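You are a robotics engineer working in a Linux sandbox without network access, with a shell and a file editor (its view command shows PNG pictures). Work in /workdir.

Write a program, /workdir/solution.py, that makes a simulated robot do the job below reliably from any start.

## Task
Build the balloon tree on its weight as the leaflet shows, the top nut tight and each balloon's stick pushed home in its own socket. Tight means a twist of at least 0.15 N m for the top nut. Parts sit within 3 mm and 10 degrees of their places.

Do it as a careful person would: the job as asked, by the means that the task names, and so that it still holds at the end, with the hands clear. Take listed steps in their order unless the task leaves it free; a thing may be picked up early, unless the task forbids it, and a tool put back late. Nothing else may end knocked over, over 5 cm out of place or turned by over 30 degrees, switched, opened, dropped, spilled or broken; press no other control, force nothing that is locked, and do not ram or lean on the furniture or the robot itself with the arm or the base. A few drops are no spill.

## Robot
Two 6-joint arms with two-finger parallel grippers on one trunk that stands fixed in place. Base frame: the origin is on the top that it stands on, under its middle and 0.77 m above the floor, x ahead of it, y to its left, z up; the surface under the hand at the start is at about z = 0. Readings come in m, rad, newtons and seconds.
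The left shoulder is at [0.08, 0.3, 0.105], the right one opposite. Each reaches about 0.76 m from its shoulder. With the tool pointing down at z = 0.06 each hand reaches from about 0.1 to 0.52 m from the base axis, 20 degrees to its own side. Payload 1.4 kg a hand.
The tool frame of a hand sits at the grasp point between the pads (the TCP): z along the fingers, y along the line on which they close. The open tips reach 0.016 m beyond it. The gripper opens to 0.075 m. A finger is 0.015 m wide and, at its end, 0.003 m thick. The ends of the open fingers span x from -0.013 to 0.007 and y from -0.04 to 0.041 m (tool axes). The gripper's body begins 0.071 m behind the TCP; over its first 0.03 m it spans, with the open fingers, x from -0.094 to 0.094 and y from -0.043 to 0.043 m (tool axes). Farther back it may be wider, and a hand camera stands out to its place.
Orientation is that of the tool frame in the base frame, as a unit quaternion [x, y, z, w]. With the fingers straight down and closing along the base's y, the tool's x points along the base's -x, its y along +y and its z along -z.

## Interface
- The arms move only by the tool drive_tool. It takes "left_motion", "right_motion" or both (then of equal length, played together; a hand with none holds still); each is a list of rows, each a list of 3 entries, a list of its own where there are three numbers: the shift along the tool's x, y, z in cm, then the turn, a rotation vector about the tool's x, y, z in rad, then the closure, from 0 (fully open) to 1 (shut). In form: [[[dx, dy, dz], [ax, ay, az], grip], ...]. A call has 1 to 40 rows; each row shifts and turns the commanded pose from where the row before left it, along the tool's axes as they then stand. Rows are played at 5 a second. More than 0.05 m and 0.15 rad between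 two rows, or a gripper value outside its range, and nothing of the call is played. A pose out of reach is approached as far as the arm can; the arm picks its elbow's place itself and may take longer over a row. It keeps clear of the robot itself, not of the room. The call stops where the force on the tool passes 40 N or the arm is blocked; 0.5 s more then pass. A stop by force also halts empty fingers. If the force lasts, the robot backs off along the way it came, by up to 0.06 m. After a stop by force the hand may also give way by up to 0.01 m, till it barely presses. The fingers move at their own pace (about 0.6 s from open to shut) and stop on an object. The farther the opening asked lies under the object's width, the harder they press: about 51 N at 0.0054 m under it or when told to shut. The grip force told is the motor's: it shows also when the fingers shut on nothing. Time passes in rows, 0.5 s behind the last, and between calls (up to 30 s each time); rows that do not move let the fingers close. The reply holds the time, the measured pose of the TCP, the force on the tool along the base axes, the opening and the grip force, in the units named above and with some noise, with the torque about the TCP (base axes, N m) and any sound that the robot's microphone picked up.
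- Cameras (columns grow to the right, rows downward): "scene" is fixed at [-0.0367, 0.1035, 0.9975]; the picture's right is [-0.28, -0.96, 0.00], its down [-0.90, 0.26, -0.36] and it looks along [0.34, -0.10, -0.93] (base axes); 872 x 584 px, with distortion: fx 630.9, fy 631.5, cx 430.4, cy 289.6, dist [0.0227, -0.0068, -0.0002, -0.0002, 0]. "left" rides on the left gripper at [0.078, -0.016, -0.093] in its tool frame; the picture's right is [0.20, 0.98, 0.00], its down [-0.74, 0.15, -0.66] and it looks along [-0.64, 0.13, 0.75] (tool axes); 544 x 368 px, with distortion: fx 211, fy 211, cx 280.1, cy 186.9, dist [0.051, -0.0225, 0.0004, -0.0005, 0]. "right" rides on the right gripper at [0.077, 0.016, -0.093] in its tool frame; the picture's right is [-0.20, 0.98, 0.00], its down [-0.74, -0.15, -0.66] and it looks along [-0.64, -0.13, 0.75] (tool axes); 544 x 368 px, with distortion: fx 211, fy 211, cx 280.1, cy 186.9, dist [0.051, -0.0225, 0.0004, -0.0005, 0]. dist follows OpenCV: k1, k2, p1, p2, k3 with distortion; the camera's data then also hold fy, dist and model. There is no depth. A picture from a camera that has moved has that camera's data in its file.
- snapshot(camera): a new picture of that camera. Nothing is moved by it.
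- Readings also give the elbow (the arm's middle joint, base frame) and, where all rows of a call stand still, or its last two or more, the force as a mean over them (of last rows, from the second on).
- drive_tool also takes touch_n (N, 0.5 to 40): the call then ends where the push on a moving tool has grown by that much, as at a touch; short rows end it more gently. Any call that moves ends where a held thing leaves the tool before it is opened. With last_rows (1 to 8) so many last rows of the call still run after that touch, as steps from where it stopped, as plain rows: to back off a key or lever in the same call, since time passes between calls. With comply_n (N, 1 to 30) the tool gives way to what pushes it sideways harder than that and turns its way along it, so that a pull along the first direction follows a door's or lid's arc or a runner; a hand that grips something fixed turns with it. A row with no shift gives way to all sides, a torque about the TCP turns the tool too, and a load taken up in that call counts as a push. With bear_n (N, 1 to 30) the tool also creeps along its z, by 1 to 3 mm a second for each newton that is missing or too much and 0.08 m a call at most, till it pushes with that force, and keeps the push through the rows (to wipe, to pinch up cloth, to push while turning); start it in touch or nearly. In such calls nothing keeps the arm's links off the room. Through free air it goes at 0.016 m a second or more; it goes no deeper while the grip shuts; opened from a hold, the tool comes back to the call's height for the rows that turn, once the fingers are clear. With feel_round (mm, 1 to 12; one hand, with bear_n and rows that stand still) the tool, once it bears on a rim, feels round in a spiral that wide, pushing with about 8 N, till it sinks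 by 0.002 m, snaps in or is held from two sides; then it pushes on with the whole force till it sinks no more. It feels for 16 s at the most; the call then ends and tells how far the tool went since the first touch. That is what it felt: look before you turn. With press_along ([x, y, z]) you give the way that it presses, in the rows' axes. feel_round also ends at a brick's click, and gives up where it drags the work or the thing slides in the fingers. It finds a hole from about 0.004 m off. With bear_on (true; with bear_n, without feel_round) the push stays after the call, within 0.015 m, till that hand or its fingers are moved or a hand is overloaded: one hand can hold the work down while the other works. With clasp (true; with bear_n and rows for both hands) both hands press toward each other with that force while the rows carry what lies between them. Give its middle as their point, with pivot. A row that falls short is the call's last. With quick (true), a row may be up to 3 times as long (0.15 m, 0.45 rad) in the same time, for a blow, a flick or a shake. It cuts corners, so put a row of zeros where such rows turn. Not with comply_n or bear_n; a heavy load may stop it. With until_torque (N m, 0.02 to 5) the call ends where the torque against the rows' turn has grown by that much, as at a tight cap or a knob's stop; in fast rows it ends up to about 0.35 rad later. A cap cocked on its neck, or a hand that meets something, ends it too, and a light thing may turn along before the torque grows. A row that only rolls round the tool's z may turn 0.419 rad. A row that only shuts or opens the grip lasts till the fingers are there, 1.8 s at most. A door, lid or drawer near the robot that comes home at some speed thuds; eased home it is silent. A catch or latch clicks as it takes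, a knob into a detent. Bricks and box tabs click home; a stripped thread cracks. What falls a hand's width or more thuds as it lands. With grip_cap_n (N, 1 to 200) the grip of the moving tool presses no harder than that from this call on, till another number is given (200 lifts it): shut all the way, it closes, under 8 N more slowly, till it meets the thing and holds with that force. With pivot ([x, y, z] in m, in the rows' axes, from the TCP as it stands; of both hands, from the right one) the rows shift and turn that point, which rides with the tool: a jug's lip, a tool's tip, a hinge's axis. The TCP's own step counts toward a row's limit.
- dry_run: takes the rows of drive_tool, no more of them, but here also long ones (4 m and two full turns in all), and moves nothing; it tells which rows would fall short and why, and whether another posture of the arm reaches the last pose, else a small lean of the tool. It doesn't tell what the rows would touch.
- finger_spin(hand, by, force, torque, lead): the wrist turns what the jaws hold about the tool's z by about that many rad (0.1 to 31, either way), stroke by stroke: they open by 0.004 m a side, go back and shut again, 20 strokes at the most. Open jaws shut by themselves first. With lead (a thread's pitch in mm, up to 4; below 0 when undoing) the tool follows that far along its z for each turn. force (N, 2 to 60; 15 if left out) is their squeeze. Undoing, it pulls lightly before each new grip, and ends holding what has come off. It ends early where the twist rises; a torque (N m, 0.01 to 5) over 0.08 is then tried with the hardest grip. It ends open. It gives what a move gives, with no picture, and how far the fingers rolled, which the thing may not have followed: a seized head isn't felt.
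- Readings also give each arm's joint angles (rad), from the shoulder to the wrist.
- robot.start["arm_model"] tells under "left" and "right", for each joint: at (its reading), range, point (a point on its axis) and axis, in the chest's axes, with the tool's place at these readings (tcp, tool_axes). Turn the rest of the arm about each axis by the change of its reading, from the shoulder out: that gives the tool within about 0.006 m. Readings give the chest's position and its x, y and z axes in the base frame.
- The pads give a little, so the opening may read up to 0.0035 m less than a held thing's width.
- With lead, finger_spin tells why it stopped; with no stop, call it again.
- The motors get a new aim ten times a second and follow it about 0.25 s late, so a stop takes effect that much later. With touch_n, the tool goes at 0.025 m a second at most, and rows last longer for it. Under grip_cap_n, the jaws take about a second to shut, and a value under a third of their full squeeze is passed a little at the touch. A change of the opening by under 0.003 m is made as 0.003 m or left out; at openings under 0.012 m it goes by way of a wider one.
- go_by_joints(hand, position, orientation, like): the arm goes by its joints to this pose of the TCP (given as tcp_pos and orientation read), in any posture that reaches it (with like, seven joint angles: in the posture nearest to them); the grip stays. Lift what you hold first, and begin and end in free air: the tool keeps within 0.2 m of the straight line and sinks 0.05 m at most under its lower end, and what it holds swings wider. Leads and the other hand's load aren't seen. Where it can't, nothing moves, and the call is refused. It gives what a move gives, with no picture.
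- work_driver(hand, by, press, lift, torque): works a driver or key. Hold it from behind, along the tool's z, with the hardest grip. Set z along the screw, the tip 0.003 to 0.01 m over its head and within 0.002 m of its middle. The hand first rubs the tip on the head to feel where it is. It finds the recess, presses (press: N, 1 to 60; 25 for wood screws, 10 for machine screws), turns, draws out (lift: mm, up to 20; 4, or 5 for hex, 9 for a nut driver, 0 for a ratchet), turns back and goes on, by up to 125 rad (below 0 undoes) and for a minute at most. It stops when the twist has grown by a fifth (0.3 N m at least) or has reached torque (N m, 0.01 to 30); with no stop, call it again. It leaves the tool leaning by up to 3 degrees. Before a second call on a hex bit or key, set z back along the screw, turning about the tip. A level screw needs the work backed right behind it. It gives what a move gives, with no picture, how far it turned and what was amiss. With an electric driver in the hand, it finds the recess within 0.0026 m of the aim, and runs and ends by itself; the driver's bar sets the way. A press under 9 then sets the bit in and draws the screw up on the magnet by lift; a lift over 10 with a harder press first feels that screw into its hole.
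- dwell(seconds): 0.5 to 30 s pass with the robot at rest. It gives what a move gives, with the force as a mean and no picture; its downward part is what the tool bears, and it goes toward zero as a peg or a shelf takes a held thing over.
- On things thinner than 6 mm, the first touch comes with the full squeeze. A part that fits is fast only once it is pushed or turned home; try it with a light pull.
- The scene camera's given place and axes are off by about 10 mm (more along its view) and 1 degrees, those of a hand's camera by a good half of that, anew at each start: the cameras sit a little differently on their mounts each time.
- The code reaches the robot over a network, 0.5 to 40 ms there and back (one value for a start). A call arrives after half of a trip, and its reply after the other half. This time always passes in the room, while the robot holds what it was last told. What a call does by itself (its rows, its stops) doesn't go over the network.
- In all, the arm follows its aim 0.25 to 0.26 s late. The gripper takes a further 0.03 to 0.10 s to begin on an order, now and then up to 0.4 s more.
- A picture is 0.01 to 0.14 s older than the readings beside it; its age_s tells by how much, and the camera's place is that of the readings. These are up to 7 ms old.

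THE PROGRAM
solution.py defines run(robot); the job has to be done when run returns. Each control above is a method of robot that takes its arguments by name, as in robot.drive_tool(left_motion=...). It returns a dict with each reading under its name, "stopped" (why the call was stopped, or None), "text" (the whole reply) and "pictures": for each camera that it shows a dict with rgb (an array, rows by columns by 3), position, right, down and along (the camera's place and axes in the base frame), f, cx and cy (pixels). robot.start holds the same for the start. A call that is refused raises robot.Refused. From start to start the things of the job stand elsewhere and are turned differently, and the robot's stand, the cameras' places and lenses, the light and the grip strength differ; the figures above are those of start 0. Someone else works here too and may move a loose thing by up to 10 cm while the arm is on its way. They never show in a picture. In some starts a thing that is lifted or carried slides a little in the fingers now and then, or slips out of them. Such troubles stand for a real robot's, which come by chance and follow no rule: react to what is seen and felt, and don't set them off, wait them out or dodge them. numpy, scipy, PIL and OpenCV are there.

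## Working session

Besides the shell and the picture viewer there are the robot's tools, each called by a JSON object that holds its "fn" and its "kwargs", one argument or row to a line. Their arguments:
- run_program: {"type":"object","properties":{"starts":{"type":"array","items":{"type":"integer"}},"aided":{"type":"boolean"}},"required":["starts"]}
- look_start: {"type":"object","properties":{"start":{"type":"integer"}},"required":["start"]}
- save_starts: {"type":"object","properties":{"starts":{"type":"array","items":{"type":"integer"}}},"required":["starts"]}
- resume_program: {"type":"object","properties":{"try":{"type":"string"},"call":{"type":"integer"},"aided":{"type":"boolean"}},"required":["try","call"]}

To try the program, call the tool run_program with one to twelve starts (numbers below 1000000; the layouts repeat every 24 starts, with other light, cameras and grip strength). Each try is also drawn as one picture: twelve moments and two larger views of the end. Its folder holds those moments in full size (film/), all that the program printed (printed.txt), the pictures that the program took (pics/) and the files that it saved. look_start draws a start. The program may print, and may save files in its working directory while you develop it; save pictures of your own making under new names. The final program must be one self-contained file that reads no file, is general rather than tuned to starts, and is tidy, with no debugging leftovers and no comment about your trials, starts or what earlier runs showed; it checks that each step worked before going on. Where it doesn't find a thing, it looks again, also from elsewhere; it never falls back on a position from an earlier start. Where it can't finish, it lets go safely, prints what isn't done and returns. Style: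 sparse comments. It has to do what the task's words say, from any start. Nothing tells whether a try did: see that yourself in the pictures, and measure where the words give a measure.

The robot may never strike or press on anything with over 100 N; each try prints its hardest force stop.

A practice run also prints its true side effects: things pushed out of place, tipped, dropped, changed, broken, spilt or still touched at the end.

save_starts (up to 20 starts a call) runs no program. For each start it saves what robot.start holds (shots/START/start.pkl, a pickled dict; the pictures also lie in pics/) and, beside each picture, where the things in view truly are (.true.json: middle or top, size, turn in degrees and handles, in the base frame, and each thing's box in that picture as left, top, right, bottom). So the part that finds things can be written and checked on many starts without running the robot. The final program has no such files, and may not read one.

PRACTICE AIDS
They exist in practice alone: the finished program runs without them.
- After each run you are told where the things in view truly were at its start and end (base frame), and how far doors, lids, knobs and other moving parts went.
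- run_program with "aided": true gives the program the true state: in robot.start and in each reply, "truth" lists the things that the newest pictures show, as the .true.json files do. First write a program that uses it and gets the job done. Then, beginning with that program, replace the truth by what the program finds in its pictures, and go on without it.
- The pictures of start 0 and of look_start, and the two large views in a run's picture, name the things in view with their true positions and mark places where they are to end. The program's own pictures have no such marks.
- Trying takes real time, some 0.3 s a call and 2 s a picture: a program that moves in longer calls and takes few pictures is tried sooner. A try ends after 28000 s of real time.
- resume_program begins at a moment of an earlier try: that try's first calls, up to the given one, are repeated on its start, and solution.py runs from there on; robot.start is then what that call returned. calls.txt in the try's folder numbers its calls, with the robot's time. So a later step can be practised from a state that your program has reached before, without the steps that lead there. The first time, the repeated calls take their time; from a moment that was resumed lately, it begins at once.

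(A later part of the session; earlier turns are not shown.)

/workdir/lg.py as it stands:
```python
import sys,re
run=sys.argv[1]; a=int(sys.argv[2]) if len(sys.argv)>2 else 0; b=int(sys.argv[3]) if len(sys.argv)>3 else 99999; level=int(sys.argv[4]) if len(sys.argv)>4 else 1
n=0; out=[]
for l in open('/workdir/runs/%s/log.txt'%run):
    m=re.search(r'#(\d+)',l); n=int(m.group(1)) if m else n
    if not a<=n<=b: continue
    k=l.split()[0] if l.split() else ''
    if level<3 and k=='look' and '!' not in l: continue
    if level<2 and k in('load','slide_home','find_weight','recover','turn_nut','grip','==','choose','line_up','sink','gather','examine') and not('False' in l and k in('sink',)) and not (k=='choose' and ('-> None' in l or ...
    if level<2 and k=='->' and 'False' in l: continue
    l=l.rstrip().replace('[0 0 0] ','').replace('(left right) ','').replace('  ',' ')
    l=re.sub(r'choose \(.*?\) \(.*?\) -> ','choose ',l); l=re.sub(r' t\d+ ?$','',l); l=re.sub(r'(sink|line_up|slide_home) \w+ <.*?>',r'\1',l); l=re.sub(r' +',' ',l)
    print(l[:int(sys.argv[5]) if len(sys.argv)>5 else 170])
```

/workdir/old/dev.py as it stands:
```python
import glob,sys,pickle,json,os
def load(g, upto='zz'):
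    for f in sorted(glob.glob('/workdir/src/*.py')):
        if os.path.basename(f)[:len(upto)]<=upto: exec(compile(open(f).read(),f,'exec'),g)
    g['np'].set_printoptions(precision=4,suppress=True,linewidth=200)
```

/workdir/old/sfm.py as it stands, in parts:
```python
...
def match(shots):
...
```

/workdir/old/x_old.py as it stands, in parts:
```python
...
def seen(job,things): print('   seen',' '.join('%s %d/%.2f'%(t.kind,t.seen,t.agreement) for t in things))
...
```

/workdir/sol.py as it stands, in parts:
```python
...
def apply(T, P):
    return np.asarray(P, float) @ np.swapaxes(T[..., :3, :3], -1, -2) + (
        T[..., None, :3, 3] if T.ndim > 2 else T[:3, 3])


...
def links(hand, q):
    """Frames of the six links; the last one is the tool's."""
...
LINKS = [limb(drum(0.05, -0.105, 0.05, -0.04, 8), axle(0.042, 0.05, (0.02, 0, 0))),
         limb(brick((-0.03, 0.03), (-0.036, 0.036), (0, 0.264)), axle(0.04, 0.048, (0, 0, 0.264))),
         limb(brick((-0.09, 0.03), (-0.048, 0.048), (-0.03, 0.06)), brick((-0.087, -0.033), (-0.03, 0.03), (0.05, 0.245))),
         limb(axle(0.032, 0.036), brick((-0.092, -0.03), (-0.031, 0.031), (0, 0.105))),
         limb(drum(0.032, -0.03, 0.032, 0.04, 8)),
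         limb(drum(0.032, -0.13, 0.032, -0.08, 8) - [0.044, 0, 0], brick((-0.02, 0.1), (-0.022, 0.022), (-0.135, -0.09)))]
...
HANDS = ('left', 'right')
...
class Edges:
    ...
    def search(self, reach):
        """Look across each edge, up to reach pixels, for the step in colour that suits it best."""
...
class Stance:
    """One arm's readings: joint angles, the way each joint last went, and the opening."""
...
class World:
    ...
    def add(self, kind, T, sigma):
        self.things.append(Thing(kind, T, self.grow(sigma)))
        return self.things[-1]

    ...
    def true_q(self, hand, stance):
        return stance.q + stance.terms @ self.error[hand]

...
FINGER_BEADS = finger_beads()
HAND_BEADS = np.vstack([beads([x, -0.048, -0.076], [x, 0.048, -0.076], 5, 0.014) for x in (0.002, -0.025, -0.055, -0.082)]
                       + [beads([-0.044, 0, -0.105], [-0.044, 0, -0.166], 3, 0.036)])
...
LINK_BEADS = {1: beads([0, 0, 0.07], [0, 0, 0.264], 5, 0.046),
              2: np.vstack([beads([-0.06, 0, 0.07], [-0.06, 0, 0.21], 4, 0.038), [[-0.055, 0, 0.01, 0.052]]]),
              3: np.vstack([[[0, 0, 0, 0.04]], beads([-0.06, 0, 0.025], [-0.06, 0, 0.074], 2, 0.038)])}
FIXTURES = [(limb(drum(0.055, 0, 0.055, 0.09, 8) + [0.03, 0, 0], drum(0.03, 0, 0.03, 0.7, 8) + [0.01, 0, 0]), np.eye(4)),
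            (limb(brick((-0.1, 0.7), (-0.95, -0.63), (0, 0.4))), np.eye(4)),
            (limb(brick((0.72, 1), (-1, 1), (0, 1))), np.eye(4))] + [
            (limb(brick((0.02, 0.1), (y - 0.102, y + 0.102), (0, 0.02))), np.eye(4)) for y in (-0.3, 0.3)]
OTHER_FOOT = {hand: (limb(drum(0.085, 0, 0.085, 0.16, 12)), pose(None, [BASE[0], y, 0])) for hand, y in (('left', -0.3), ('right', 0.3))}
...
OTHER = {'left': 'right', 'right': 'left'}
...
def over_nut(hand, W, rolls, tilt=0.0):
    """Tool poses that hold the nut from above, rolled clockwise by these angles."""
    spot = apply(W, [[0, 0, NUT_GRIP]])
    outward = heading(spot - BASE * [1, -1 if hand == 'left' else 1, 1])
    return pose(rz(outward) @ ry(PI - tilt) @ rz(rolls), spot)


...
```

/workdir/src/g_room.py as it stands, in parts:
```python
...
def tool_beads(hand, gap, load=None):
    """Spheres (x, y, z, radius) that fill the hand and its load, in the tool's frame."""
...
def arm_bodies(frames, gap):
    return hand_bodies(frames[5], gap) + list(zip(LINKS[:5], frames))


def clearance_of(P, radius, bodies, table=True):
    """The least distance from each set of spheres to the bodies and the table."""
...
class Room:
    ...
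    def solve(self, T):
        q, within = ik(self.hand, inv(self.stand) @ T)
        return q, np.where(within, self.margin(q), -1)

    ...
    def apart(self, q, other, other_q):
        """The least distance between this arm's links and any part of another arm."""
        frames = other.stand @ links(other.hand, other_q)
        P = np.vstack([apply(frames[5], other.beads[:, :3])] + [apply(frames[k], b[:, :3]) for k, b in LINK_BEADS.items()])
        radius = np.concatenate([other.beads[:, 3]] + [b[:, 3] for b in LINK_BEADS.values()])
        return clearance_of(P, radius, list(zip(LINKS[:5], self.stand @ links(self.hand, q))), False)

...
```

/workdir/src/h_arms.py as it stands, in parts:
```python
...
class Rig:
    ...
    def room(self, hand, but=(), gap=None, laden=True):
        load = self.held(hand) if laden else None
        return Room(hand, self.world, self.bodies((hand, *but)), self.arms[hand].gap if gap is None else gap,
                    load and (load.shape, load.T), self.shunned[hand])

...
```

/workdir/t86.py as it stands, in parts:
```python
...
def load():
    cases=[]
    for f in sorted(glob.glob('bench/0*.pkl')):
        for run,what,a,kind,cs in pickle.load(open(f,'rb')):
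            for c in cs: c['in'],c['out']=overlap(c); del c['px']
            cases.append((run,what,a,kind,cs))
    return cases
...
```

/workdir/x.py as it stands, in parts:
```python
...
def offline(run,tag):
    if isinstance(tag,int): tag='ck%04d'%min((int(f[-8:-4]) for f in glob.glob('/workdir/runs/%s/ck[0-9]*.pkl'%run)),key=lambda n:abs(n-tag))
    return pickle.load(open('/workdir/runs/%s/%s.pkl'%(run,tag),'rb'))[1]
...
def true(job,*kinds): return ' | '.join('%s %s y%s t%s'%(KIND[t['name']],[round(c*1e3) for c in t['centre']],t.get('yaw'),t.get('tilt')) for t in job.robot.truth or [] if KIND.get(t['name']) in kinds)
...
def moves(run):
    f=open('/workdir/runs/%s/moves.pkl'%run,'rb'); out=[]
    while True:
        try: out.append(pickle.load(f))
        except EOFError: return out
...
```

View /workdir/start0/pics/000_scene.png

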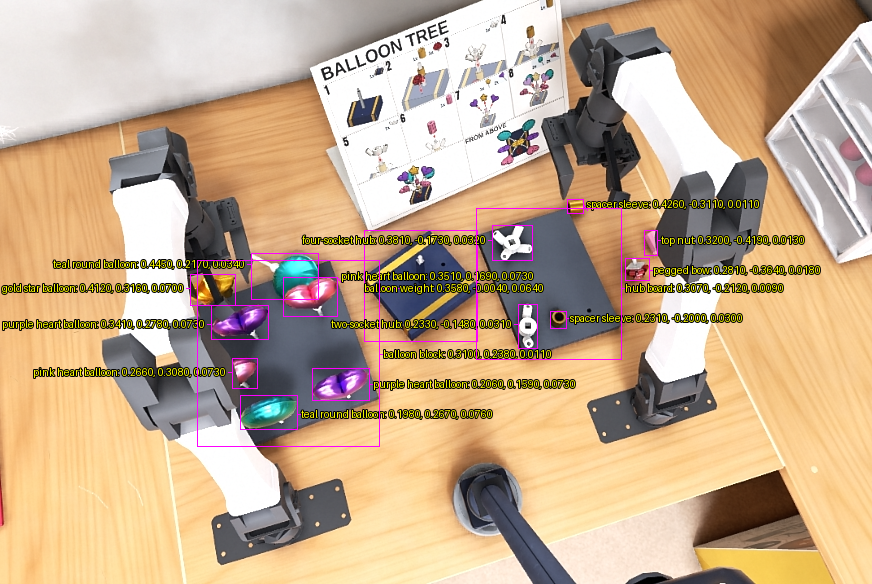

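```bash
cd /workdir && cat src/l_plan.py; sed -n 130,182p src/i_plan.py; python -c "
import json,glob
f=glob.glob('shots/0/pics/*scene*.true.json')[0]; d=json.load(open(f)); print(f,type(d)); 
for t in (d if isinstance(d,list) else d.get('things',d))[:3]: print(t)
"
```

```text
# ---------------------------------------------------------------- deciding what to do next

NUT_GRIP = 0.145
EFFORTS = (False, 0, 14), (False, 0.001, 40), (True, 0, 14), (True, 0.002, 40)


def eases(options):
    return {grasp: ease for grasp, (ease, _) in options.items()}


def over_nut(hand, W, rolls, tilt=0.0):
    """Tool poses that hold the nut from above, rolled clockwise by these angles."""
    spot = apply(W, [[0, 0, NUT_GRIP]])
    outward = heading(spot - BASE * [1, -1 if hand == 'left' else 1, 1])
    return pose(rz(outward) @ ry(PI - tilt) @ rz(rolls), spot)


def footprint_room(Ws, bodies):
    edge = np.linspace(-1, 1, 9)
    P = np.vstack([brick(0.065 * xs, 0.07 * ys, (0.008, 0.03)) for xs, ys in ((edge, edge[::8]), (edge[::8], edge), (edge[2::4], edge[2::4]))])
    return clearance_of(apply(Ws, P), 0, bodies, False)


def tree_bodies(W, filled):
    return [(SHAPES['weight'], W)] + [(shape, W @ T) for shape, T in (place.body for place in filled)]


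class Planner(Handler):

    def __init__(self, robot):
        super().__init__(robot)
        self.placed, self.crowding, self.proven = {}, {}, {}
        self.any_spin, self.leeway, self.tries = EFFORTS[0]

    def open_places(self):
        """The places of the first step of the leaflet that isn't done."""
        rest = [place for place in PLACES if place not in self.placed]
        return [place for place in rest if place.step == rest[0].step]

    def site(self, place):
        """Where a place truly is."""
        if place.host in self.placed:
            return self.where(self.placed[place.host]) @ inv(place.host.T) @ place.T
        return self.weight.T @ place.T

    def put_options(self, hand, place, candidates, but=(), leeway=0.0, filled=()):
        room = self.room(hand, (OTHER[hand], *but), laden=False)
        room.bodies += [(SHAPES[other.kind], self.site(other)) for other in filled]
        poses = self.site(place) @ symmetries(place.kind, self.any_spin and place.kind in SUNK)
        leeway += self.leeway
        if place.kind in BALLOONS:
            others = [(t.shape, self.where(t)) for t in self.parts(BALLOONS) if t not in but and t.parent not in HANDS] + FIXTURES
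            P = shape_beads(SHAPES[place.kind])[:, :3]
            poses = poses[np.all([clearance_of(apply(raised(poses, up), P), 0, others) > need - leeway
                                  for up, need in ((0, 0.001), (place.depth + HOVER, 0.006))], 0)]
        return rated(room, poses, candidates, place.putting, leeway) if len(poses) and candidates else {}

    def passing(self, thing, giver, firsts, lasts, tries):
        """A handover from one of the giver's rated grasps to one of the other hand's: (first, second, pose), or None."""
        for first, second, Ts in islice(self.matches(thing, giver, firsts, lasts), tries):
            T = self.meeting(thing, giver, first, second, Ts)
            if T is not None:
                return first, second, T
        return None

    def passing_back(self, thing, giver, firsts, lasts, tries):
        """The first of two handovers that lead to another of the giver's own grasps."""
        between = {**{grasp: grasp.merit for grasp in grasps(thing.kind)}, **self.proven.get(thing.kind, {})}
        for first, second, Ts in islice(self.matches(thing, giver, firsts, between), 4 * tries):
            if self.passing(thing, OTHER[giver], {second: 0}, lasts, 2):
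                T = self.meeting(thing, giver, first, second, Ts)
                if T is not None:
                    self.proven.setdefault(thing.kind, {})[second] = 1
                    return first, second, T
        return None

    def way(self, place, thing, starts, hops, ends):
        """How to get to the place from one of each hand's rated grasps by so many handovers: (worth, hand, grasp, handover)."""
        if hops == 0:
            leeway = 0.003 if thing.parent else 0
            return [(starts[hand][grasp] + ease, hand, grasp, None) for hand in starts
                    for grasp, ease in eases(self.put_options(hand, place, list(starts[hand]), (thing,), leeway)).items()]
        if hops == 1:
            ends[place, thing] = {hand: eases(self.put_options(hand, place, grasps(thing.kind), (thing,))) for hand in HANDS}
        found = {}
        for hand in starts:
            lasts = ends[place, thing][OTHER[hand] if hops == 1 else hand]
            found[hand] = lasts and (self.passing if hops == 1 else self.passing_back)(thing, hand, starts[hand], lasts, self.tries)
        return [(starts[hand][plan[0]], hand, plan[0], plan[1:]) for hand, plan in found.items() if plan]

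    def by_urgency(self, places):
        """The places in groups; those that their neighbours would close in come first."""
        if len(places) < 2 or places[0].kind not in BALLOONS:
            return [places]
        key = tuple(places)
        if key not in self.crowding:
            loose = [thing for thing in self.parts({place.kind for place in places}) if thing.parent is not self.weight]
            self.crowding = {key: {place: sum(max(ease - grasp.merit, 0) for hand in HANDS for grasp, ease in eases(self.put_options(
                hand, place, grasps(place.kind), loose, filled=[other for other in places if other is not place])).items())
                for place in places}}
        room = self.crowding[key]
        return [[place] for place in sorted(places, key=room.get) if room[place] < 2.5] + [[place for place in places if room[place] >= 2.5]]

    def choose(self, places, things, efforts):
        """The next thing to move: (place, thing, hand, grasp, pose to take it at, handover), or None."""
        self.any_spin, self.leeway, self.tries = EFFORTS[0]
        groups = self.by_urgency(places)
        for self.any_spin, self.leeway, self.tries in efforts:
            options = {thing: {thing.parent: {self.holding(thing.parent): (0, None)}} if thing.parent else
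                       {hand: self.take_options(hand, thing, self.leeway) for hand in HANDS} for thing in things}
            starts = {thing: {hand: eases(own) for hand, own in options[thing].items() if own} for thing in things}
            for group in groups:
                ends = {}
                for hops in range(3):
                    plans = [(*plan, place, thing) for place in group for thing in things if thing.kind == place.kind and starts[thing]
                             for plan in self.way(place, thing, starts[thing], hops, ends)]
                    if plans:
                        _, hand, grasp, handover, place, thing = max(plans, key=lambda plan: plan[0])
                        return place, thing, hand, grasp, options[thing][hand][grasp][1], handover
        return None

    def in_the_way(self, places, things):
        """A loose part that keeps the hands from the things, and how to take it: (part, hand, grasp, pose), or None."""
        middles = np.array([apply(self.where(thing), thing.shape.middle) for thing in things])
        near = sorted((t for t in self.parts() if t.parent is None and t not in things),
                      key=lambda t: norm(apply(t.T, t.shape.middle) - middles).min())[:5]
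        for self.ignored in [[t] for t in near] + [near[:n] for n in range(2, len(near) + 1)]:
            helps, parts, self.ignored = self.choose(places, things, EFFORTS[1:2]), self.ignored, []
            found = helps and self.any_take(parts[::-1], 0.001)
            if found:
                return found
        return None

    def any_take(self, parts, leeway):
        """The first of the parts that a hand can take, and how, or None."""
        for part in parts:
            options = [(ease - abs(grasp.G[2, 2]), hand, grasp, T) for hand in HANDS
                       for grasp, (ease, T) in self.take_options(hand, part, leeway).items()]
            if options:
                return part, *max(options, key=lambda option: option[0])[1:]
        return None

    def putting_ease(self, place, filled, pairs, W):
        """How well a hand gets to the place, by one of these ways, if the weight stands at W."""
        gone = self.parts({other.kind for other in PLACES if other.step <= place.step})
        bodies, found = tree_bodies(W, filled) + self.bodies((*HANDS, *self.tree(), *gone)), [0, 0]
        for width in {grasp.width for grasp, _ in pairs}:
            group = [pair for pair in pairs if pair[0].width == width]
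            stages = place.putting(W @ np.array([T for _, T in group]), np.array([grasp.G for grasp, _ in group]), group[0][0])
            for hand in HANDS:
                found += list(ease_of(Room(hand, self.world, bodies, WIDE), stages))
        return np.mean(sorted(found)[-2:])

    def taking_ease(self, thing, W):
        """How well a hand gets to a loose part when its turn comes, if the weight stands at W."""
        step = max(place.step for place in PLACES if place.kind == thing.kind)
        tree = tree_bodies(W, [place for place in PLACES if place.step < step + (thing.kind in BALLOONS)])
        self.ignored = self.tree() + self.parts()
        options = [ease for hand in HANDS for ease in eases(self.take_options(hand, thing, 0.001, tree)).values()]
        self.ignored = []
        return min(len(options), 8) / 8

    def best_stand(self):
        """Where the weight should stand so that the arms reach all places, and all loose parts."""
        W = self.weight.T
        grid = brick(np.arange(0.18, 0.33, 0.02), np.arange(-0.1, 0.11, 0.02), np.arange(24) * PI / 12)
        around = self.bodies((*HANDS, *self.tree()))
        Ws = pose(rz(grid[:, 2]), grid * [1, 1, 0])
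        Ws = np.concatenate([[W], Ws[footprint_room(Ws, around + FIXTURES) > 0.012]])
        rooms = {hand: Room(hand, self.world, [], WIDE) for hand in HANDS}
        nut = np.max([rooms[hand].solve(over_nut(hand, Ws, np.array([-1.5, 0, 1.5])))[1].min(1) for hand in HANDS], 0)
        turn = np.abs(wrap(heading(Ws[:, :3, 0]) - heading(W[:3, 0])))
        worth = 4 * np.minimum(nut - 0.06, 0) - 0.06 * turn - 0.2 * norm(Ws[:, :3, 3] - W[:3, 3])
        near = [t for t in self.parts() if t.parent is None and t.T[2, 2] < 0.95 and abs(t.T[1, 3]) < 0.25]
        rough, cases = worth.copy(), []
        for thing in near:
            rough -= 4 * np.maximum(0.2 - norm(Ws[:, :2, 3] - thing.T[:2, 3]), 0)
        for k, place in enumerate(PLACES[::-1]):
            earlier = [other for other in PLACES if other.step < place.step]
            mates = [other for other in PLACES if other.step == place.step and other is not place]
            variants = ((earlier + mates, 0), (earlier, 0.5))[:1 + (place.step > 6)]
            cases.append([(place, filled, place.access(filled), toll) for filled, toll in variants])
            alive, gain = np.argsort(-rough)[:max(900 >> k // 2, 120)], -1
            for _, _, pairs, toll in filter(lambda case: case[2], cases[-1]):
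                tools = np.array([[raised(T, up) @ grasp.G for up in (0, place.depth + HOVER)] for grasp, T in pairs])
                margins = np.hstack([room.solve(Ws[alive, None, None] @ tools)[1].min(2) for room in rooms.values()])
                gain = np.maximum(gain, np.clip(np.sort(margins, 1)[:, -4:].mean(1) - 0.1, -0.2, 0.2) * (1 - toll) - 0.05 * toll)
            rough[np.setdiff1d(np.arange(len(Ws)), alive)] = -99
            rough[alive] += gain + 3 * np.minimum(gain - 0.05, 0)
        best = []
        for k in [0, *np.argsort(-rough)[:120]]:
            room = footprint_room(np.array([blend(W, Ws[k], s) for s in np.linspace(0, 1, 12)]), around)
            fresh = all(differ('weight', Ws[k], Ws[other], 0.025, 0.3) for _, other, _ in best)
            if len(best) < 12 and fresh and room.min() > min(room[0] - 0.002, 0.008):
                each = [max(self.putting_ease(*case[:3], Ws[k]) * (1 - case[3]) for case in variants) for variants in cases]
                takes = sum(0.5 * np.sqrt(self.taking_ease(thing, Ws[k])) for thing in near)
                best.append((worth[k] + min(each) + np.mean(each) + takes + 0.05 * (k == 0), k, each))
        self.debug = best, Ws, nut
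        return Ws[max(best)[1]]
    return room


class Place:
    """Where a part belongs in the weight's frame, and how far above that (along its z) it starts to go in."""

    def __init__(self, step, name, kind, T, depth, host=None, rest=0.0):
        self.step, self.name, self.kind, self.T, self.depth, self.host, self.rest = step, name, kind, T, depth, host, rest
        self.body = SHAPES[kind], T

    def putting(self, T, G, grasp):
        tools, free = raised(T, self.rest) @ G, grasp.width + 0.008
        return [(tools, free, 0.002), (raised(T, (self.rest + self.depth) / 2) @ G, grasp.width, 0.003),
                (raised(T, self.depth + HOVER) @ G, grasp.width, 0.006), (backed(tools, 0.03), free, 0.003)]

    def access(self, filled, n=70):
        """Some ways for a hand to put the part here when those places are filled: (grasp, pose) pairs."""
        bodies, found = [(SHAPES['weight'], np.eye(4))] + [place.body for place in filled], []
        pairs = [(grasp, self.T @ S) for grasp in grasps(self.kind) for S in symmetries(self.kind)]
        for width in {grasp.width for grasp in grasps(self.kind)}:
            group = [pair for pair in pairs if pair[0].width == width]
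            group = [group[k] for k in RNG.permutation(len(group))[:900]]
            T, G, fit = np.array([T for _, T in group]), np.array([g.G for g, _ in group]), np.arange(len(group))
            for tools, gap, need in self.putting(T, G, group[0][0]):
                B = tool_beads('left', gap)
                fit = fit[clearance_of(apply(tools[fit], B[:, :3]), B[:, 3], bodies) > need] if len(fit) else fit
            found += [group[k] for k in fit[:n]]
        return found


def leaflet_steps():
    """The places in the order of the leaflet; the weight's front is its -y side."""
    low, high, plug = DECK + SLEEVE, DECK + 2 * SLEEVE + HUB, 0.018

    def on_rod(step, name, kind, bottom, rest=0.0):
        T = pose(None, [0, 0, bottom - SHAPES[kind].corners[:, 2].min()])
        return Place(step, name, kind, T, ROD_TOP - bottom, rest=rest)

    def balloon(step, name, kind, host, k):
        mouth = host.T @ SOCKETS[host.kind][k]
        return Place(step, name, kind, raised(pose(swing(EZ, mouth[:3, 2]), mouth[:3, 3]), 0.0012 - plug), plug, host)

    four, two = on_rod(3, 'four-socket hub', 'hub4', low), on_rod(5, 'two-socket hub', 'hub2', high)
    return [on_rod(2, 'lower sleeve', 'sleeve', DECK), Place(2, 'bow', 'bow', pose(None, BOW_HOLE), PEG), four,
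            on_rod(4, 'upper sleeve', 'sleeve', low + HUB), two, on_rod(6, 'top nut', 'nut', high + HUB, 0.0072),
            Place(7, 'star', 'star', pose(None, [0, 0, high + HUB + NUT - plug]), plug),
            balloon(7, 'right purple heart', 'purple', two, 0), balloon(7, 'left purple heart', 'purple', two, 1),
            balloon(8, 'right teal balloon', 'teal', four, 0), balloon(8, 'left teal balloon', 'teal', four, 1),
            balloon(8, 'left pink heart', 'pink', four, 2), balloon(8, 'right pink heart', 'pink', four, 3)]


PLACES = leaflet_steps()
TOP_NUT = PLACES[5]
shots/0/pics/000_scene.true.json <class 'dict'>
{'name': 'balloon weight', 'centre': [0.358, -0.004, 0.064], 'size': [0.13, 0.14, 0.128], 'yaw': 22.0, 'tilt': 0, 'foot_top_z': [0.0, 0.128], 'box': [364, 230, 477, 341]}
{'name': 'pegged bow', 'centre': [0.281, -0.364, 0.018], 'size': [0.04, 0.038, 0.039], 'yaw': -58.0, 'tilt': 129, 'foot_top_z': [-0.015, 0.052], 'box': [625, 258, 649, 280]}
{'name': 'spacer sleeve', 'centre': [0.231, -0.2, 0.03], 'size': [0.022, 0.022, 0.023], 'yaw': -76.0, 'tilt': 0, 'foot_top_z': [0.018, 0.041], 'box': [550, 311, 566, 328]}
```

```bash
cd /workdir && for d in runs/04[01]_start*; do echo $(basename $d) $(grep -A60 'put .*<star>' $d/log.txt | grep -m1 'TRUE' | sed 's/weight[^|]*|//; s/#.*//' | cut -c1-110); done; grep -h 'TRUE.*pink' runs/041_start3[12]/log.txt | cut -c1-220; for s in 17 25 26 27 28 33; do echo == $s; grep -n '!!' runs/041_start$s/log.txt | cut -c1-150; done
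```

```text
040_start0 -> off [ -0.1 -0.2 0.2 -1.3 2.7 -179.7] TRUE star [188, -24, 198] y-15.0 t3 cpu4
040_start10 -> off [ -0. 0.3 -1. -0.1 -0. 179.8] TRUE star [267, -14, 198] y-14.0 t0
040_start13 -> off [-0.2 0.1 0.9 -2.5 -0.1 -0.1] TRUE star [209, -18, 198] y147.0 t3 cpu5
040_start14 -> off [ 0. 0. 0.6 2.6 0.5 -0.8] TRUE star [221, 15, 198] y-152.0 t3 cpu4
040_start17
040_start20 -> off [ 0. -0.1 0.8 0.9 0. 0.5] TRUE star [258, -4, 198] y147.0 t1 cpu5
040_start21 -> off [ 0.3 -0.2 0.5 -1. 1.1 -179. ] TRUE star [305, 57, 198] y-48.0 t1 cpu4
040_start22 -> off [-0. -0.2 0.9 0. -2.7 -0.3] TRUE star [281, -38, 198] y-177.0 t4 cpu3
040_start23
040_start6 -> off [ -0. 0.1 0.9 0.1 0.4 179.8] TRUE star [245, -20, 198] y-164.0 t0 cpu5
041_start17 -> off [ -0. 0.3 0.5 0.6 -2.6 -177.5] TRUE star [188, 27, 198] y15.0 t3 cpu6
041_start23 -> off [ -0. 0.1 -0.9 0.2 -2.2 -178.1] TRUE star [257, -24, 198] y11.0 t2
041_start25 -> off [-0. -0.3 0.1 0.4 -0.5 -0.9] TRUE star [244, 34, 198] y-160.0 t4 cpu3
041_start26 -> off [-0.1 0.1 -0.1 -3.2 -0.4 1.6] TRUE star [211, -14, 198] y153.0 t4
041_start27 -> off [-0.1 -0.3 1.4 1.7 -0.2 1.5] TRUE star [251, -16, 198] y175.0 t3 cpu3
041_start28 -> off [-0.1 -0.1 1.1 -2.6 -0.6 0.3] TRUE star [321, 64, 198] y-27.0 t3 cpu3
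041_start29 -> off [ -0.3 -0.1 -0.9 0.9 2.3 -178.4] TRUE star [302, 59, 198] y-40.0 t3
041_start31 -> off [ 0.5 -0.2 1. 1.4 -1.2 -0.8] TRUE star [222, 35, 198] y175.0 t3
041_start32 -> off [ 0.1 0.3 -0.2 -1.6 -0.7 0.6] TRUE star [248, 10, 198] y-12.0 t4 cpu3
041_start33 -> off [ 0. 0. 0.3 -1.3 3.3 -179.6] TRUE star [279, -86, 198] y-11.0 t3
  -> off [ 0.2  0.2  1.   1.3  2.3 -3.4] TRUE weight [224, 37, 64] y-3.0 t0 | pink [272, -18, 110] y-177.0 t54  
  -> off [  -0.2   -0.1    0.5    3.7    2.  -179. ] TRUE weight [224, 37, 64] y-3.0 t0 | pink [167, -9, 110] y-19.0 t54 | pink [272, -18, 110] y-177.0 t54  cpu3
  -> off [ 0.  -0.1  0.9  2.1  1.6 -0.8] TRUE weight [247, 7, 64] y-15.0 t0 | pink [271, 298, 73] y-85.0 t2 | pink [284, -57, 110] y178.0 t54  cpu8
  -> off [   0.1   -0.2    0.1    4.2    2.4 -179.8] TRUE weight [247, 7, 64] y-15.0 t0 | pink [183, -28, 110] y-31.0 t54 | pink [283, -58, 109] y-174.0 t54  cpu4
== 17
78:  !! the left arm was held up (in put) #207 t300
314:  !! the fingers did not shut on the nut (in screw_nut) #607 t864
== 25
116:    !! the sleeve is not where it was (in grip) #241 t379
174:  !! the left arm was held up (in put) #341 t522
== 26
136:  !! the hub2 is not where it was (in examine) #295 t442
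409:  !! the nut is not tight (in screw_nut) #777 t944
618:  !! the nut is not tight (in screw_nut) #1100 t1328
691:  !! the fingers did not shut on the nut (in screw_nut) #1212 t1429
== 27
86:    !! the hub4 is not where it was (in grip) #191 t305
264:  !! the purple has slid in the fingers (in put) #545 t894
474:  !! the right pink heart does not go in (in put) #986 t1428
== 28
388:  !! the right arm was held up (in put) #790 t1186
498:    !! the fingers did not shut on the teal (in grip) #995 t1450
== 33
15:  !! the sleeve is not where it was (in examine) #63 t147
```

```bash
cd /workdir && python - <<'EOF'
import re
for run in ('041_start26','041_start17'):
    L=open('runs/%s/log.txt'%run).read().split('\n'); i=next(k for k,l in enumerate(L) if 'put' in l and '<top nut>' in l); j=next(k for k,l in enumerate(L) if k>i and ('<star>' in l or 'purple heart>' in l) and l.strip().startswith('put'))
    out=[]; row=''
    for l in L[i:j]:
        m=re.match(r'\s*turn_nut \w+ (\S+) (\S+) -> (\S+)',l)
        if m: row+=(' |' if m.group(2)=='-1.7' else ' ')+m.group(3)
        else:
            if row: out.append('   TURNS'+row); row=''
            if not l.startswith('==') and 'choose' not in l: out.append(l[:190])
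    print(run); print('\n'.join(out[:62 if run.endswith('26') else 45]))
EOF
```

```text
041_start26
put right <top nut> #427 t631
  look #435 l+l+r: nut 189/0.51 weight 66/0.39
  load nut moved [-0.2  0.1 -0.2  0.5  0.3  0.9] gap25.0 F[ 1 -1  2]
    look #443 l+r: nut 142/0.35 weight 35/0.35
    look #450 l+r: nut 142/0.37 weight 34/0.36
  line_up right <top nut> [0 0 0] (left right) -> rel[ 1.   0.5 14.2 -0.5  1.8  1. ] gap25.0 F[0 1 2] #450 t669 
    feel_in True 0.5,0.3,3.6 -0.2,0.1,0.8 -0.2,0.0,-1.6 0.4,-0.1,-3.1 gap25.0 F[-1 -3  4] #453 t672
    sink right <top nut> [0 0 0] 0.0072 1 -> True rel[-0.2 -0.   7.  -0.2  0.6  0.3] gap25.0 F[-1  5  5] #454 t672 
    look #456 l+r: nut 113/0.36 weight 38/0.27
    load nut moved [-0.2  0.  -0.1 -0.  -0.6  0.5] gap25.0 F[-1  5  5]
  slide_home right <top nut> [0 0 0] (left right) -> True rel[-0.2  0.7  7.3 -0.7  0.2 -0.3] gap25.0 F[-1  5  5] #456 t672 
  look #462 l+r: nut 132/0.49 weight 40/0.28
  -> off [-0.3 -0.3  7.6 -0.3  0.4 -0.5] TRUE weight [209, -16, 64] y-28.0 t0 | nut [209, -16, 141] y-146.0 t0  
screw_nut  #464 t678
  brace left [55 45 44] 12 #465 t686
    look #468 l: weight 126/0.51
  look #474 r: weight 126/0.68
    #475 drive_tool: None | right hand out of reach, approached as far as the arm can: row 5 (row 5: the arm would meet the other arm; short by 0.004 m and 0.017 rad)
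      #477 drive_tool: None | right hand out of reach, approached as far as the arm can: row 1 (row 1: the arm would meet the other arm; short by 0.007 m and 0.07 rad)
   TURNS |-0.09
    #479 drive_tool: None | right hand out of reach, approached as far as the arm can: row 2 (row 2: the arm would meet the other arm; short by 0.002 m and 0.105 rad)
    #481 drive_tool: None | right hand out of reach, approached as far as the arm can: row 2 (row 2: the arm would meet the other arm; short by 0.002 m and 0.122 rad)
      #484 drive_tool: None | right hand out of reach, approached as far as the arm can: row 1 (row 1: the arm would meet the other arm; short by 0.009 m and 0.087 rad)
   TURNS 0.10
      #488 drive_tool: None | right hand out of reach, approached as far as the arm can: row 1 (row 1: the arm would meet the other arm; short by 0.009 m and 0.087 rad)
   TURNS |-0.03
    #490 drive_tool: None | right hand out of reach, approached as far as the arm can: row 1 (row 1: the arm would meet the other arm; short by 0.001 m and 0.052 rad)
    #492 drive_tool: None | right hand out of reach, approached as far as the arm can: row 1 (row 1: the arm would meet the other arm; short by 0.001 m and 0.07 rad)
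      #495 drive_tool: None | right hand out of reach, approached as far as the arm can: row 1 (row 1: the arm would meet the other arm; short by 0.009 m and 0.087 rad)
   TURNS 0.02
      #499 drive_tool: None | right hand out of reach, approached as far as the arm can: row 1 (row 1: the arm would meet the other arm; short by 0.009 m and 0.087 rad)
   TURNS |-0.01
    #501 drive_tool: None | right hand out of reach, approached as far as the arm can: row 1 (row 1: the arm would meet the other arm; short by 0.001 m and 0.07 rad)
    #503 drive_tool: None | right hand out of reach, approached as far as the arm can: row 1 (row 1: the arm would meet the other arm; short by 0.001 m and 0.087 rad)
      #506 drive_tool: None | right hand out of reach, approached as far as the arm can: row 1 (row 1: the arm would meet the other arm; short by 0.01 m and 0.087 rad)
   TURNS 0.09
      #510 drive_tool: None | right hand out of reach, approached as far as the arm can: row 1 (row 1: the arm would meet the other arm; short by 0.01 m and 0.105 rad)
   TURNS |0.03
    #512 drive_tool: None | right hand out of reach, approached as far as the arm can: row 1 (row 1: the arm would meet the other arm; short by 0.001 m and 0.07 rad)
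    #514 drive_tool: None | right hand out of reach, approached as far as the arm can: row 1 (row 1: the arm would meet the other arm; short by 0.001 m and 0.07 rad)
      #517 drive_tool: None | right hand out of reach, approached as far as the arm can: row 1 (row 1: the arm would meet the other arm; short by 0.01 m and 0.087 rad)
   TURNS 0.04
      #521 drive_tool: None | right hand out of reach, approached as far as the arm can: row 1 (row 1: the arm would meet the other arm; short by 0.009 m and 0.105 rad)
   TURNS |-0.02
    #523 drive_tool: None | right hand out of reach, approached as far as the arm can: row 1 (row 1: the arm would meet the other arm; short by 0.001 m and 0.07 rad)
    #525 drive_tool: None | right hand out of reach, approached as far as the arm can: row 1 (row 1: the arm would meet the other arm; short by 0.002 m and 0.105 rad)
      #528 drive_tool: None | right hand out of reach, approached as far as the arm can: row 1 (row 1: the arm would meet the other arm; short by 0.01 m and 0.087 rad)
   TURNS 0.03
      #532 drive_tool: None | right hand out of reach, approached as far as the arm can: row 1 (row 1: the arm would meet the other arm; short by 0.009 m and 0.105 rad)
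   TURNS |-0.03
    #534 drive_tool: None | right hand out of reach, approached as far as the arm can: row 1 (row 1: the arm would meet the other arm; short by 0.002 m and 0.087 rad)
    #536 drive_tool: None | right hand out of reach, approached as far as the arm can: row 1 (row 1: the arm would meet the other arm; short by 0.002 m and 0.087 rad)
      #539 drive_tool: None | right hand out of reach, approached as far as the arm can: row 1 (row 1: the arm would meet the other arm; short by 0.009 m and 0.105 rad)
   TURNS 0.03
      #543 drive_tool: None | right hand out of reach, approached as far as the arm can: row 1 (row 1: the arm would meet the other arm; short by 0.009 m and 0.105 rad)
   TURNS |0.02
    #545 drive_tool: None | right hand out of reach, approached as far as the arm can: row 1 (row 1: the arm would meet the other arm; short by 0.001 m and 0.087 rad)
    #547 drive_tool: None | right hand out of reach, approached as far as the arm can: row 1 (row 1: the arm would meet the other arm; short by 0.002 m and 0.087 rad)
      #550 drive_tool: None | right hand out of reach, approached as far as the arm can: row 1 (row 1: the arm would meet the other arm; short by 0.009 m and 0.105 rad)
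   TURNS 0.06
      #554 drive_tool: None | right hand out of reach, approached as far as the arm can: row 1 (row 1: the arm would meet the other arm; short by 0.009 m and 0.105 rad)
   TURNS |-0.02
041_start17
put right <top nut> #478 t633
  look #484 l+l+r: nut 226/0.49 weight 103/0.46
  load nut moved [-0.5  0.1  0.9  1.1 -0.9 -0.4] gap24.8 F[-1  2  1]
    look #490 l+r: nut 162/0.41 weight 82/0.42
  line_up right <top nut> [0 0 0] (left right) -> rel[-0.5 -0.1 15.8 -0.6 -0.6 -0.6] gap24.8 F[-2  0 -2] #490 t656 
    feel_in True -0.4,-0.3,5.2 -1.5,-0.3,1.8 -0.3,-0.3,1.5 -0.5,-0.5,-1.1 0.1,-0.4,-3.2 gap24.8 F[-4 -2  1] #494 t659
    sink right <top nut> [0 0 0] 0.0072 1 -> True rel[ 0.2 -0.4  7.4 -0.2  0.1  0.3] gap24.8 F[2 1 5] #495 t660 
    look #497 l+r: nut 115/0.43 weight 65/0.39
    load nut moved [-0.2  0.   0.1  0.5  1.2  0.4] gap24.8 F[2 1 5]
  slide_home right <top nut> [0 0 0] (left right) -> True rel[ 0.2 -0.5  7.5  1.  -0.2 -0.2] gap24.8 F[2 1 5] #497 t660 
  look #503 l+r: nut 146/0.49 weight 63/0.37
  -> off [ 0.  -0.4  7.2 -0.7  0.4 -0.5] TRUE weight [189, 23, 64] y13.0 t0 | nut [189, 23, 141] y-81.0 t0  
screw_nut  #505 t665
  brace right [ 57 -56  46] 12 #506 t673
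    look #509 r: weight 146/0.58
  look #515 l: weight 149/0.69
   TURNS |-0.07
      #520 drive_tool: None | left hand out of reach, approached as far as the arm can: row 20 (row 20: the arm would meet the other arm; short by 0.0 m and 0.122 rad)
      REFUSED after #520 go_by_joints: it found no way there; nothing moved [1.14, 0.32, 0.0, 1.38, 1.5, 1.56, -0.41]
   TURNS 0.11
    REFUSED after #521 go_by_joints: it found no way there; nothing moved [1.14, 0.32, 0.0, 1.38, 1.49, 1.56, -0.42]
      #522 drive_tool: None | left hand out of reach, approached as far as the arm can: row 24 (row 24: joint 6 at its end (1 is at the shoulder); short by 0.001 m and 0.087 rad)
   TURNS |-0.20
      #527 drive_tool: None | left hand out of reach, approached as far as the arm can: row 19 (row 19: the arm would meet the other arm; short by 0.0 m and 0.122 rad)
      REFUSED after #527 go_by_joints: it found no way there; nothing moved [1.14, 0.32, 0.0, 1.38, 1.5, 1.55, -0.42]
   TURNS 0.10
    REFUSED after #528 go_by_joints: it found no way there; nothing moved [1.14, 0.32, 0.0, 1.38, 1.5, 1.55, -0.43]
      #529 drive_tool: None | left hand out of reach, approached as far as the arm can: row 23 (row 23: joint 6 at its end (1 is at the shoulder); short by 0.001 m and 0.052 rad)
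   TURNS |-0.11
      #534 drive_tool: None | left hand out of reach, approached as far as the arm can: row 19 (row 19: the arm would meet the other arm; short by 0.0 m and 0.122 rad)
      REFUSED after #534 go_by_joints: it found no way there; nothing moved [1.14, 0.31, 0.0, 1.38, 1.5, 1.55, -0.44]
   TURNS 0.10
    REFUSED after #535 go_by_joints: it found no way there; nothing moved [1.14, 0.31, 0.0, 1.38, 1.5, 1.55, -0.44]
      #536 drive_tool: None | left hand out of reach, approached as far as the arm can: row 24 (row 24: joint 6 at its end (1 is at the shoulder); short by 0.001 m and 0.105 rad)
   TURNS |-0.23
      #541 drive_tool: None | left hand out of reach, approached as far as the arm can: row 19 (row 19: the arm would meet the other arm; short by 0.0 m and 0.122 rad)
      REFUSED after #541 go_by_joints: it found no way there; nothing moved [1.14, 0.32, 0.0, 1.38, 1.5, 1.55, -0.4]
   TURNS 0.07
    REFUSED after #542 go_by_joints: it found no way there; nothing moved [1.14, 0.32, 0.0, 1.38, 1.5, 1.55, -0.42]
      #543 drive_tool: None | left hand out of reach, approached as far as the arm can: row 24 (row 24: joint 6 at its end (1 is at the shoulder); short by 0.001 m and 0.087 rad)
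   TURNS |-0.22
      #548 drive_tool: None | left hand out of reach, approached as far as the arm can: row 19 (row 19: the arm would meet the other arm; short by 0.0 m and 0.105 rad)
      REFUSED after #548 go_by_joints: it found no way there; nothing moved [1.14, 0.32, 0.0, 1.38, 1.5, 1.55, -0.44]
   TURNS 0.10
    REFUSED after #549 go_by_joints: it found no way there; nothing moved [1.14, 0.32, 0.0, 1.38, 1.5, 1.55, -0.45]
```

```bash
cd /workdir && export OMP_NUM_THREADS=1 OPENBLAS_NUM_THREADS=1; cat > t94.py <<'EOF'
from x import *
import re
out=[]
for run in sorted(os.path.basename(d) for p in sys.argv[1:] for d in glob.glob('runs/%s_start*'%p)):
    L=open('runs/%s/log.txt'%run).read(); M=moves(run)
    for m in re.finditer(r'screw_nut  #(\d+).*\n\s*brace (\w+)((?:.*\n)*?)== ck',L):
        n=int(m.group(1)); job=offline(run,n); o=m.group(2); h=OTHER[o]
        ms=[x for x in M if x['n']>n and x['h']==o and 'lean' in x['by']]
        if not ms: continue
        rooms={k:job.room(k,(OTHER[k],),.04 if k==h else .003) for k in HANDS}; at=job.world.true_q(o,Stance(o,ms[0]['q'],np.zeros(6),0))
        tilt=float(re.search(r'turn_nut \w+ (\S+)',m.group(3)).group(1)); q=rooms[h].solve(over_nut(h,job.weight.T,np.linspace(-1.7,1.8,15),tilt))[0]
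        a=[rooms[h].apart(p,rooms[o],at) for p in q]; b=[rooms[o].apart(at,rooms[h],p) for p in q]
        out.append((min(min(a),min(b)),run,n,h,tilt,round(min(a)*1e3),round(min(b)*1e3),m.group(3).count('meet the other')))
for o in sorted(out)[:16]: print(*o[1:])
print(len(out),[o[1:] for o in sorted(out)[16:] if o[-1]])
EOF
python t94.py 039 040 041; grep -h "would meet\|at its end" runs/041_start{23,25,27,28,29,31,32,33}/log.txt | cut -c1-200 | head; for a in "17 195 215" "25 325 350" "28 775 800" "28 975 1000"; do set -- $a; echo "== $1"; python lg.py 041_start$1 $2 $3 3 180; done
```

```text
    #339 drive_tool: None | left hand out of reach, approached as far as the arm can: row 37 (row 37: the arm would meet the other arm; short by 0.024 m and 0.105 rad)
    #786 drive_tool: None | right hand out of reach, approached as far as the arm can: row 17 (row 17: the arm would meet the other arm; short by 0.017 m and 0.07 rad)
    #789 drive_tool: None | right hand out of reach, approached as far as the arm can: row 1 (row 1: the arm would meet the other arm; short by 0.015 m and 0.087 rad)
== 17
 feel_in False 0.5,-0.4,3.9 0.6,-0.8,0.6 0.3,-0.7,0.2 -0.3,-0.0,-2.1 0.1,0.4,-2.2 0.1,0.4,-2.3 -0.0,0.8,-2.5 -0.8,-0.2,-2.1 -0.2,0.4,-2.6 -0.0,-0.7,-2.2 1.3,-1.5,-2.1 0.3,-1.3,-1.9
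 slide_home -> False rel[ 0.7 0.7 10.1 -1.6 0.9 -0.9] gap37.3 F[-2 -3 3] #198
 #204 drive_tool: None | left hand out of reach, approached as far as the arm can: row 6 (row 6: the arm would meet the robot's body; short by 0.006 m and 0.105 rad)
 !! the left arm was held up (in put) #207
== ck (trouble) #207
recover #207
 locate weight -> False [186 22 0] #212
== ck #213 t303 cpu 41 wall 349
choose (<bow> bow right held/a-2/z0 None None) #213
put right <bow> #213
== 25
 look #326 r: hub2 145/0.75 weight 107/0.42
 grip right hub2 socket/a59/z14 (right) 200 -> gap12.6 F[-1 0 3] #330
look #333 r: hub2 136/0.68 weight 104/0.44
load hub2 moved [ 0.7 -0.1 -0.6 -0.4 0.4 0.6] gap12.6 F[-1 1 -5]
fetched block 45/0.54 board 65/0.58
== ck #334 t494 cpu 58 wall 576
choose (<two-socket hub> hub2 right held/a-28/z0 None None) #334
put right <two-socket hub> #334
 #339 drive_tool: None | left hand out of reach, approached as far as the arm can: row 37 (row 37: the arm would meet the other arm; short by 0.024 m and 0.105 rad)
 REFUSED after #339 go_by_joints: it found no way there; nothing moved [1.36, -0.47, 0.0, 1.46, 0.75, 1.73, -0.0]
 REFUSED after #339 go_by_joints: it found no way there; nothing moved [1.36, -0.47, 0.0, 1.46, 0.75, 1.73, -0.0]
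 #340 drive_tool: None | left hand out of reach, approached as far as the arm can: row 5 (row 5: the arm can't take that pose from this posture; short by 0.024 m and 0.105 rad)
 relax moved left [0.04 0. ] #341
 !! the left arm was held up (in put) #341
== ck (trouble) #341
recover #341
 locate weight -> False [241 38 0] #346
== ck #347 t525 cpu 60 wall 607
choose (<two-socket hub> hub2 right held/a-28/z0 None None) #347
put right <two-socket hub> #347
== 28
 grip left pink body/a72/z106 [ 0 -1 0] (left) 6 -> gap32.4 F[0 2 2] #777
draw_out True steps 2 [ 0.6 0.1 11.8] gap32.2 F[3 2 1] #779
look #782 l: pink 80/0.54 weight 51/0.19
load pink moved [ 0.7 -0.5 -0.2 -5.1 0.4 -2.8] gap30.8 F[-3 -2 -4]
fetched block 0/0.00 board 16/0.32
== ck #783 t1165 cpu 89 wall 1310
choose (<right pink heart> pink left held/a-72/z0 None None) #783
put left <right pink heart> #783
 #786 drive_tool: None | right hand out of reach, approached as far as the arm can: row 17 (row 17: the arm would meet the other arm; short by 0.017 m and 0.07 rad)
 #789 drive_tool: None | right hand out of reach, approached as far as the arm can: row 1 (row 1: the arm would meet the other arm; short by 0.015 m and 0.087 rad)
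 !! the right arm was held up (in put) #790
== ck (trouble) #790
recover #790
 locate weight -> False [320 61 0] #795
== ck #796 t1189 cpu 90 wall 1327
choose (<right pink heart> pink left held/a-72/z0 None None) #796
put left <right pink heart> #796
== 28
 look #980 l+r: teal 212/0.46 weight 172/0.45
 -> off [ 0.1 -0. 0.8 3. 4.3 178.8] TRUE weight [319, 61, 64] y-28.0 t0 | teal [169, 330, 21] y-45.0 t98 | teal [393, 83, 111] y-50.0 t54 cpu3
== ck #981 t1432 cpu 113 wall 1570
choose (<left teal balloon> teal left stick/a96/z32 [207 387 35] (stick/a131/z12 [450 -62 295])) effort #982
take left teal stick/a96/z32 [207 387 35] 200 #982
 backed off left [-9. 23. 30.] #984
 look #986 l: teal 107/0.69 weight 16/0.13
 look #988 l: teal 104/0.70 weight 8/0.14
 !! the fingers did not shut on the teal (in grip) #995
== ck (trouble) #995
recover #995
 locate weight -> False [320 61 0] #1000Traceback (most recent call last):
  File "/workdir/t94.py", line 10, in <module>
    rooms={k:job.room(k,(OTHER[k],),.04 if k==h else .003) for k in HANDS}; at=job.world.true_q(o,Stance(o,ms[0]['q'],np.zeros(6),0))
             ~~~~~~~~^^^^^^^^^^^^^^^^^^^^^^^^^^^^^^^^^^^^^
  File "/workdir/sol.py", line 1574, in room
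    load and (load.shape, load.T), self.shunned[hand])
                                   ^^^^^^^^^^^^
AttributeError: 'Builder' object has no attribute 'shunned'
```

```bash
cd /workdir && export OMP_NUM_THREADS=1 OPENBLAS_NUM_THREADS=1; python t94.py 040 041; cat > t95.py <<'EOF'
from x import *
import re
np.set_printoptions(precision=2,suppress=True,linewidth=220)
def parts(h,q,gap):
    fr=links(h,q); B=tool_beads(h,gap); nf=2*len(FINGER_BEADS)
    G={'fing':(fr[5],B[:nf]),'palm':(fr[5],HAND_BEADS[:20]),'motor':(fr[5],HAND_BEADS[20:]),'cam':(fr[5],B[-5:]),**{'L%d'%k:(fr[k],b) for k,b in LINK_BEADS.items()}}
    return {k:(apply(F,b[:,:3]),b[:,3]) for k,(F,b) in G.items()},fr
def table(h,q,gap,oq,ogap):
    A,fr=parts(h,q,gap); _,ofr=parts(OTHER[h],oq,ogap); ob=dict(zip('f f2 palm L5 L0 L1 L2 L3 L4'.split(),arm_bodies(ofr,ogap))); ob['mast']=FIXTURES[0]; ob['foot']=OTHER_FOOT[h]
    out={(k,o):float(clearance_of(P,r,[b],False)) for k,(P,r) in A.items() for o,b in ob.items() if k[0]=='L' or o not in('f','f2','palm','L5')}
    for k in('fing','palm','motor','cam','L3'):
        P,r=A[k]; out[k,'ownL1']=float(clearance_of(P,r,[(LINKS[1],fr[1])],False)); out[k,'ownL0']=float(clearance_of(P,r,[(LINKS[0],fr[0])],False))
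    return out
low={}
for run in sorted(os.path.basename(d) for p in sys.argv[1:] for d in glob.glob('runs/%s_start*'%p)):
    L=open('runs/%s/log.txt'%run).read(); bad={int(n):w for n,w in re.findall(r'#(\d+) drive_tool: .*would meet (the other arm|the robot.s body)',L)}; st={}; seen=set()
    for m in moves(run):
        h=m['h']; st[h]=(m['q'],m['gap'])
        if len(st)<2: continue
        why=next((w for n,w in bad.items() if m['n0']<n<=m['n']),None)
        if why or len(m['aims'])>2:
            t=table(h,*st[h],*st[OTHER[h]])
            if why:
                s=' '.join('%s-%s %.0f'%(*k,d*1e3) for k,d in sorted(t.items(),key=lambda x:x[1])[:5]); key=tuple(m['q'].round(0))
                if key not in seen: print(run,m['n'],why[4:],m['q'],s); seen.add(key)
            elif 'turn_nut' not in m['by']:
                for k,d in t.items(): low.setdefault(k,[]).append(d)
for k,v in sorted(low.items(),key=lambda x:min(x[1]))[:26]: print('%s-%s'%k,(np.sort(v)[:4]*1e3).round().astype(int),end='; ')
EOF
python t95.py 040 041
```

```text
041_start26 785 right 0.0 12 -1 98
041_start26 464 right 0.0 10 0 118
041_start26 1219 right 0.02 20 5 0
041_start26 1108 right 0.0 14 7 38
041_start17 505 left 0.0 16 8 18
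040_start13 480 left 0.0 13 11 0
040_start0 406 left 0.02 12 15 0
040_start20 398 left 0.02 14 18 0
040_start22 408 right 0.02 60 16 0
041_start25 431 left 0.02 17 20 0
040_start10 377 left 0.14 17 36 0
041_start17 614 left 0.0 23 17 0
040_start14 456 left 0.0 31 17 0
041_start33 440 right 0.0 22 20 0
040_start6 428 right 0.0 25 35 0
040_start21 407 left 0.0 60 25 0
22 []
040_start0 517 robot's body [ 1.62 -0.35  2.57  1.05  2.19 -1.45] palm-ownL0 20 L3-mast 21 palm-ownL1 25 palm-mast 46 fing-ownL0 49
040_start22 376 robot's body [1.4  0.79 1.06 1.05 2.26 1.28] cam-foot 9 L3-foot 24 cam-L0 27 palm-foot 32 L2-mast 34
041_start17 205 robot's body [ 1.81 -0.55  2.55  0.97  2.66  1.07] palm-ownL0 24 palm-ownL1 35 palm-mast 40 cam-ownL0 43 fing-ownL0 50
041_start17 520 other arm [ 1.14  0.32  1.38  1.5   1.56 -0.41] L3-L2 14 fing-L0 60 fing-L1 60 fing-L2 60 fing-L3 60
041_start17 583 other arm [ 1.19  0.27  1.44  1.49  1.55 -0.88] L3-L2 29 fing-L0 60 fing-L1 60 fing-L2 60 fing-L3 60
041_start17 603 other arm [1.   0.42 1.25 1.49 1.55 0.82] L3-L2 4 palm-L3 23 L3-L3 27 palm-L2 29 fing-L3 45
041_start25 339 other arm [ 1.36 -0.47  1.46  0.75  1.73 -0.  ] fing-L2 7 fing-L3 8 palm-L3 30 palm-mast 42 palm-L2 43
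041_start26 476 other arm [ 1.08  0.27  1.34  1.41  1.58 -0.02] L3-L2 19 palm-L2 57 fing-L0 60 fing-L1 60 fing-L2 60
041_start26 590 other arm [ 1.09  0.27  1.34  1.44  1.5  -0.48] L3-L2 21 palm-L3 51 palm-L2 57 fing-L0 60 fing-L1 60
041_start26 619 other arm [ 1.1   0.27  1.34  1.44  1.5  -0.5 ] L3-L2 21 palm-L3 50 palm-L2 56 fing-L0 60 fing-L1 60
041_start26 857 other arm [1.07 0.39 1.27 1.5  1.59 0.05] L3-L2 -3 palm-L3 54 fing-L3 57 palm-L2 60 fing-L0 60
041_start28 787 other arm [0.15 0.65 1.4  1.24 0.73 1.43] fing-L0 60 fing-L1 60 fing-L2 60 fing-L3 60 fing-L4 60
cam-ownL0 [-3  4  7  7]; cam-mast [0 3 5 7]; fing-foot [ 0  2 12 16]; palm-mast [1 3 3 7]; palm-foot [ 2 10 12 15]; palm-ownL0 [ 2  3  9 10]; L2-L3 [ 3 19 19 20]; L3-palm [3 3 4 4]; L2-mast [ 6 12 15 16]; palm-L3 [ 7 13 16 17]; L3-L3 [ 7  7 10 11]; L3-mast [ 7  7 10 11]; cam-foot [ 8  9 10 10]; L3-L2 [10 16 19 19]; cam-ownL1 [10 11 15 17]; palm-ownL1 [10 12 15 15]; fing-L0 [12 24 27 36]; motor-mast [14 14 15 17]; L3-f [15 16 17 19]; L3-f2 [16 17 20 20]; fing-mast [17 19 25 26]; palm-L1 [17 25 29 39]; L2-palm [18 34 60 60]; fing-ownL0 [18 19 21 24]; L3-foot [20 21 25 25]; L1-L3 [21 24 24 60]; 
```

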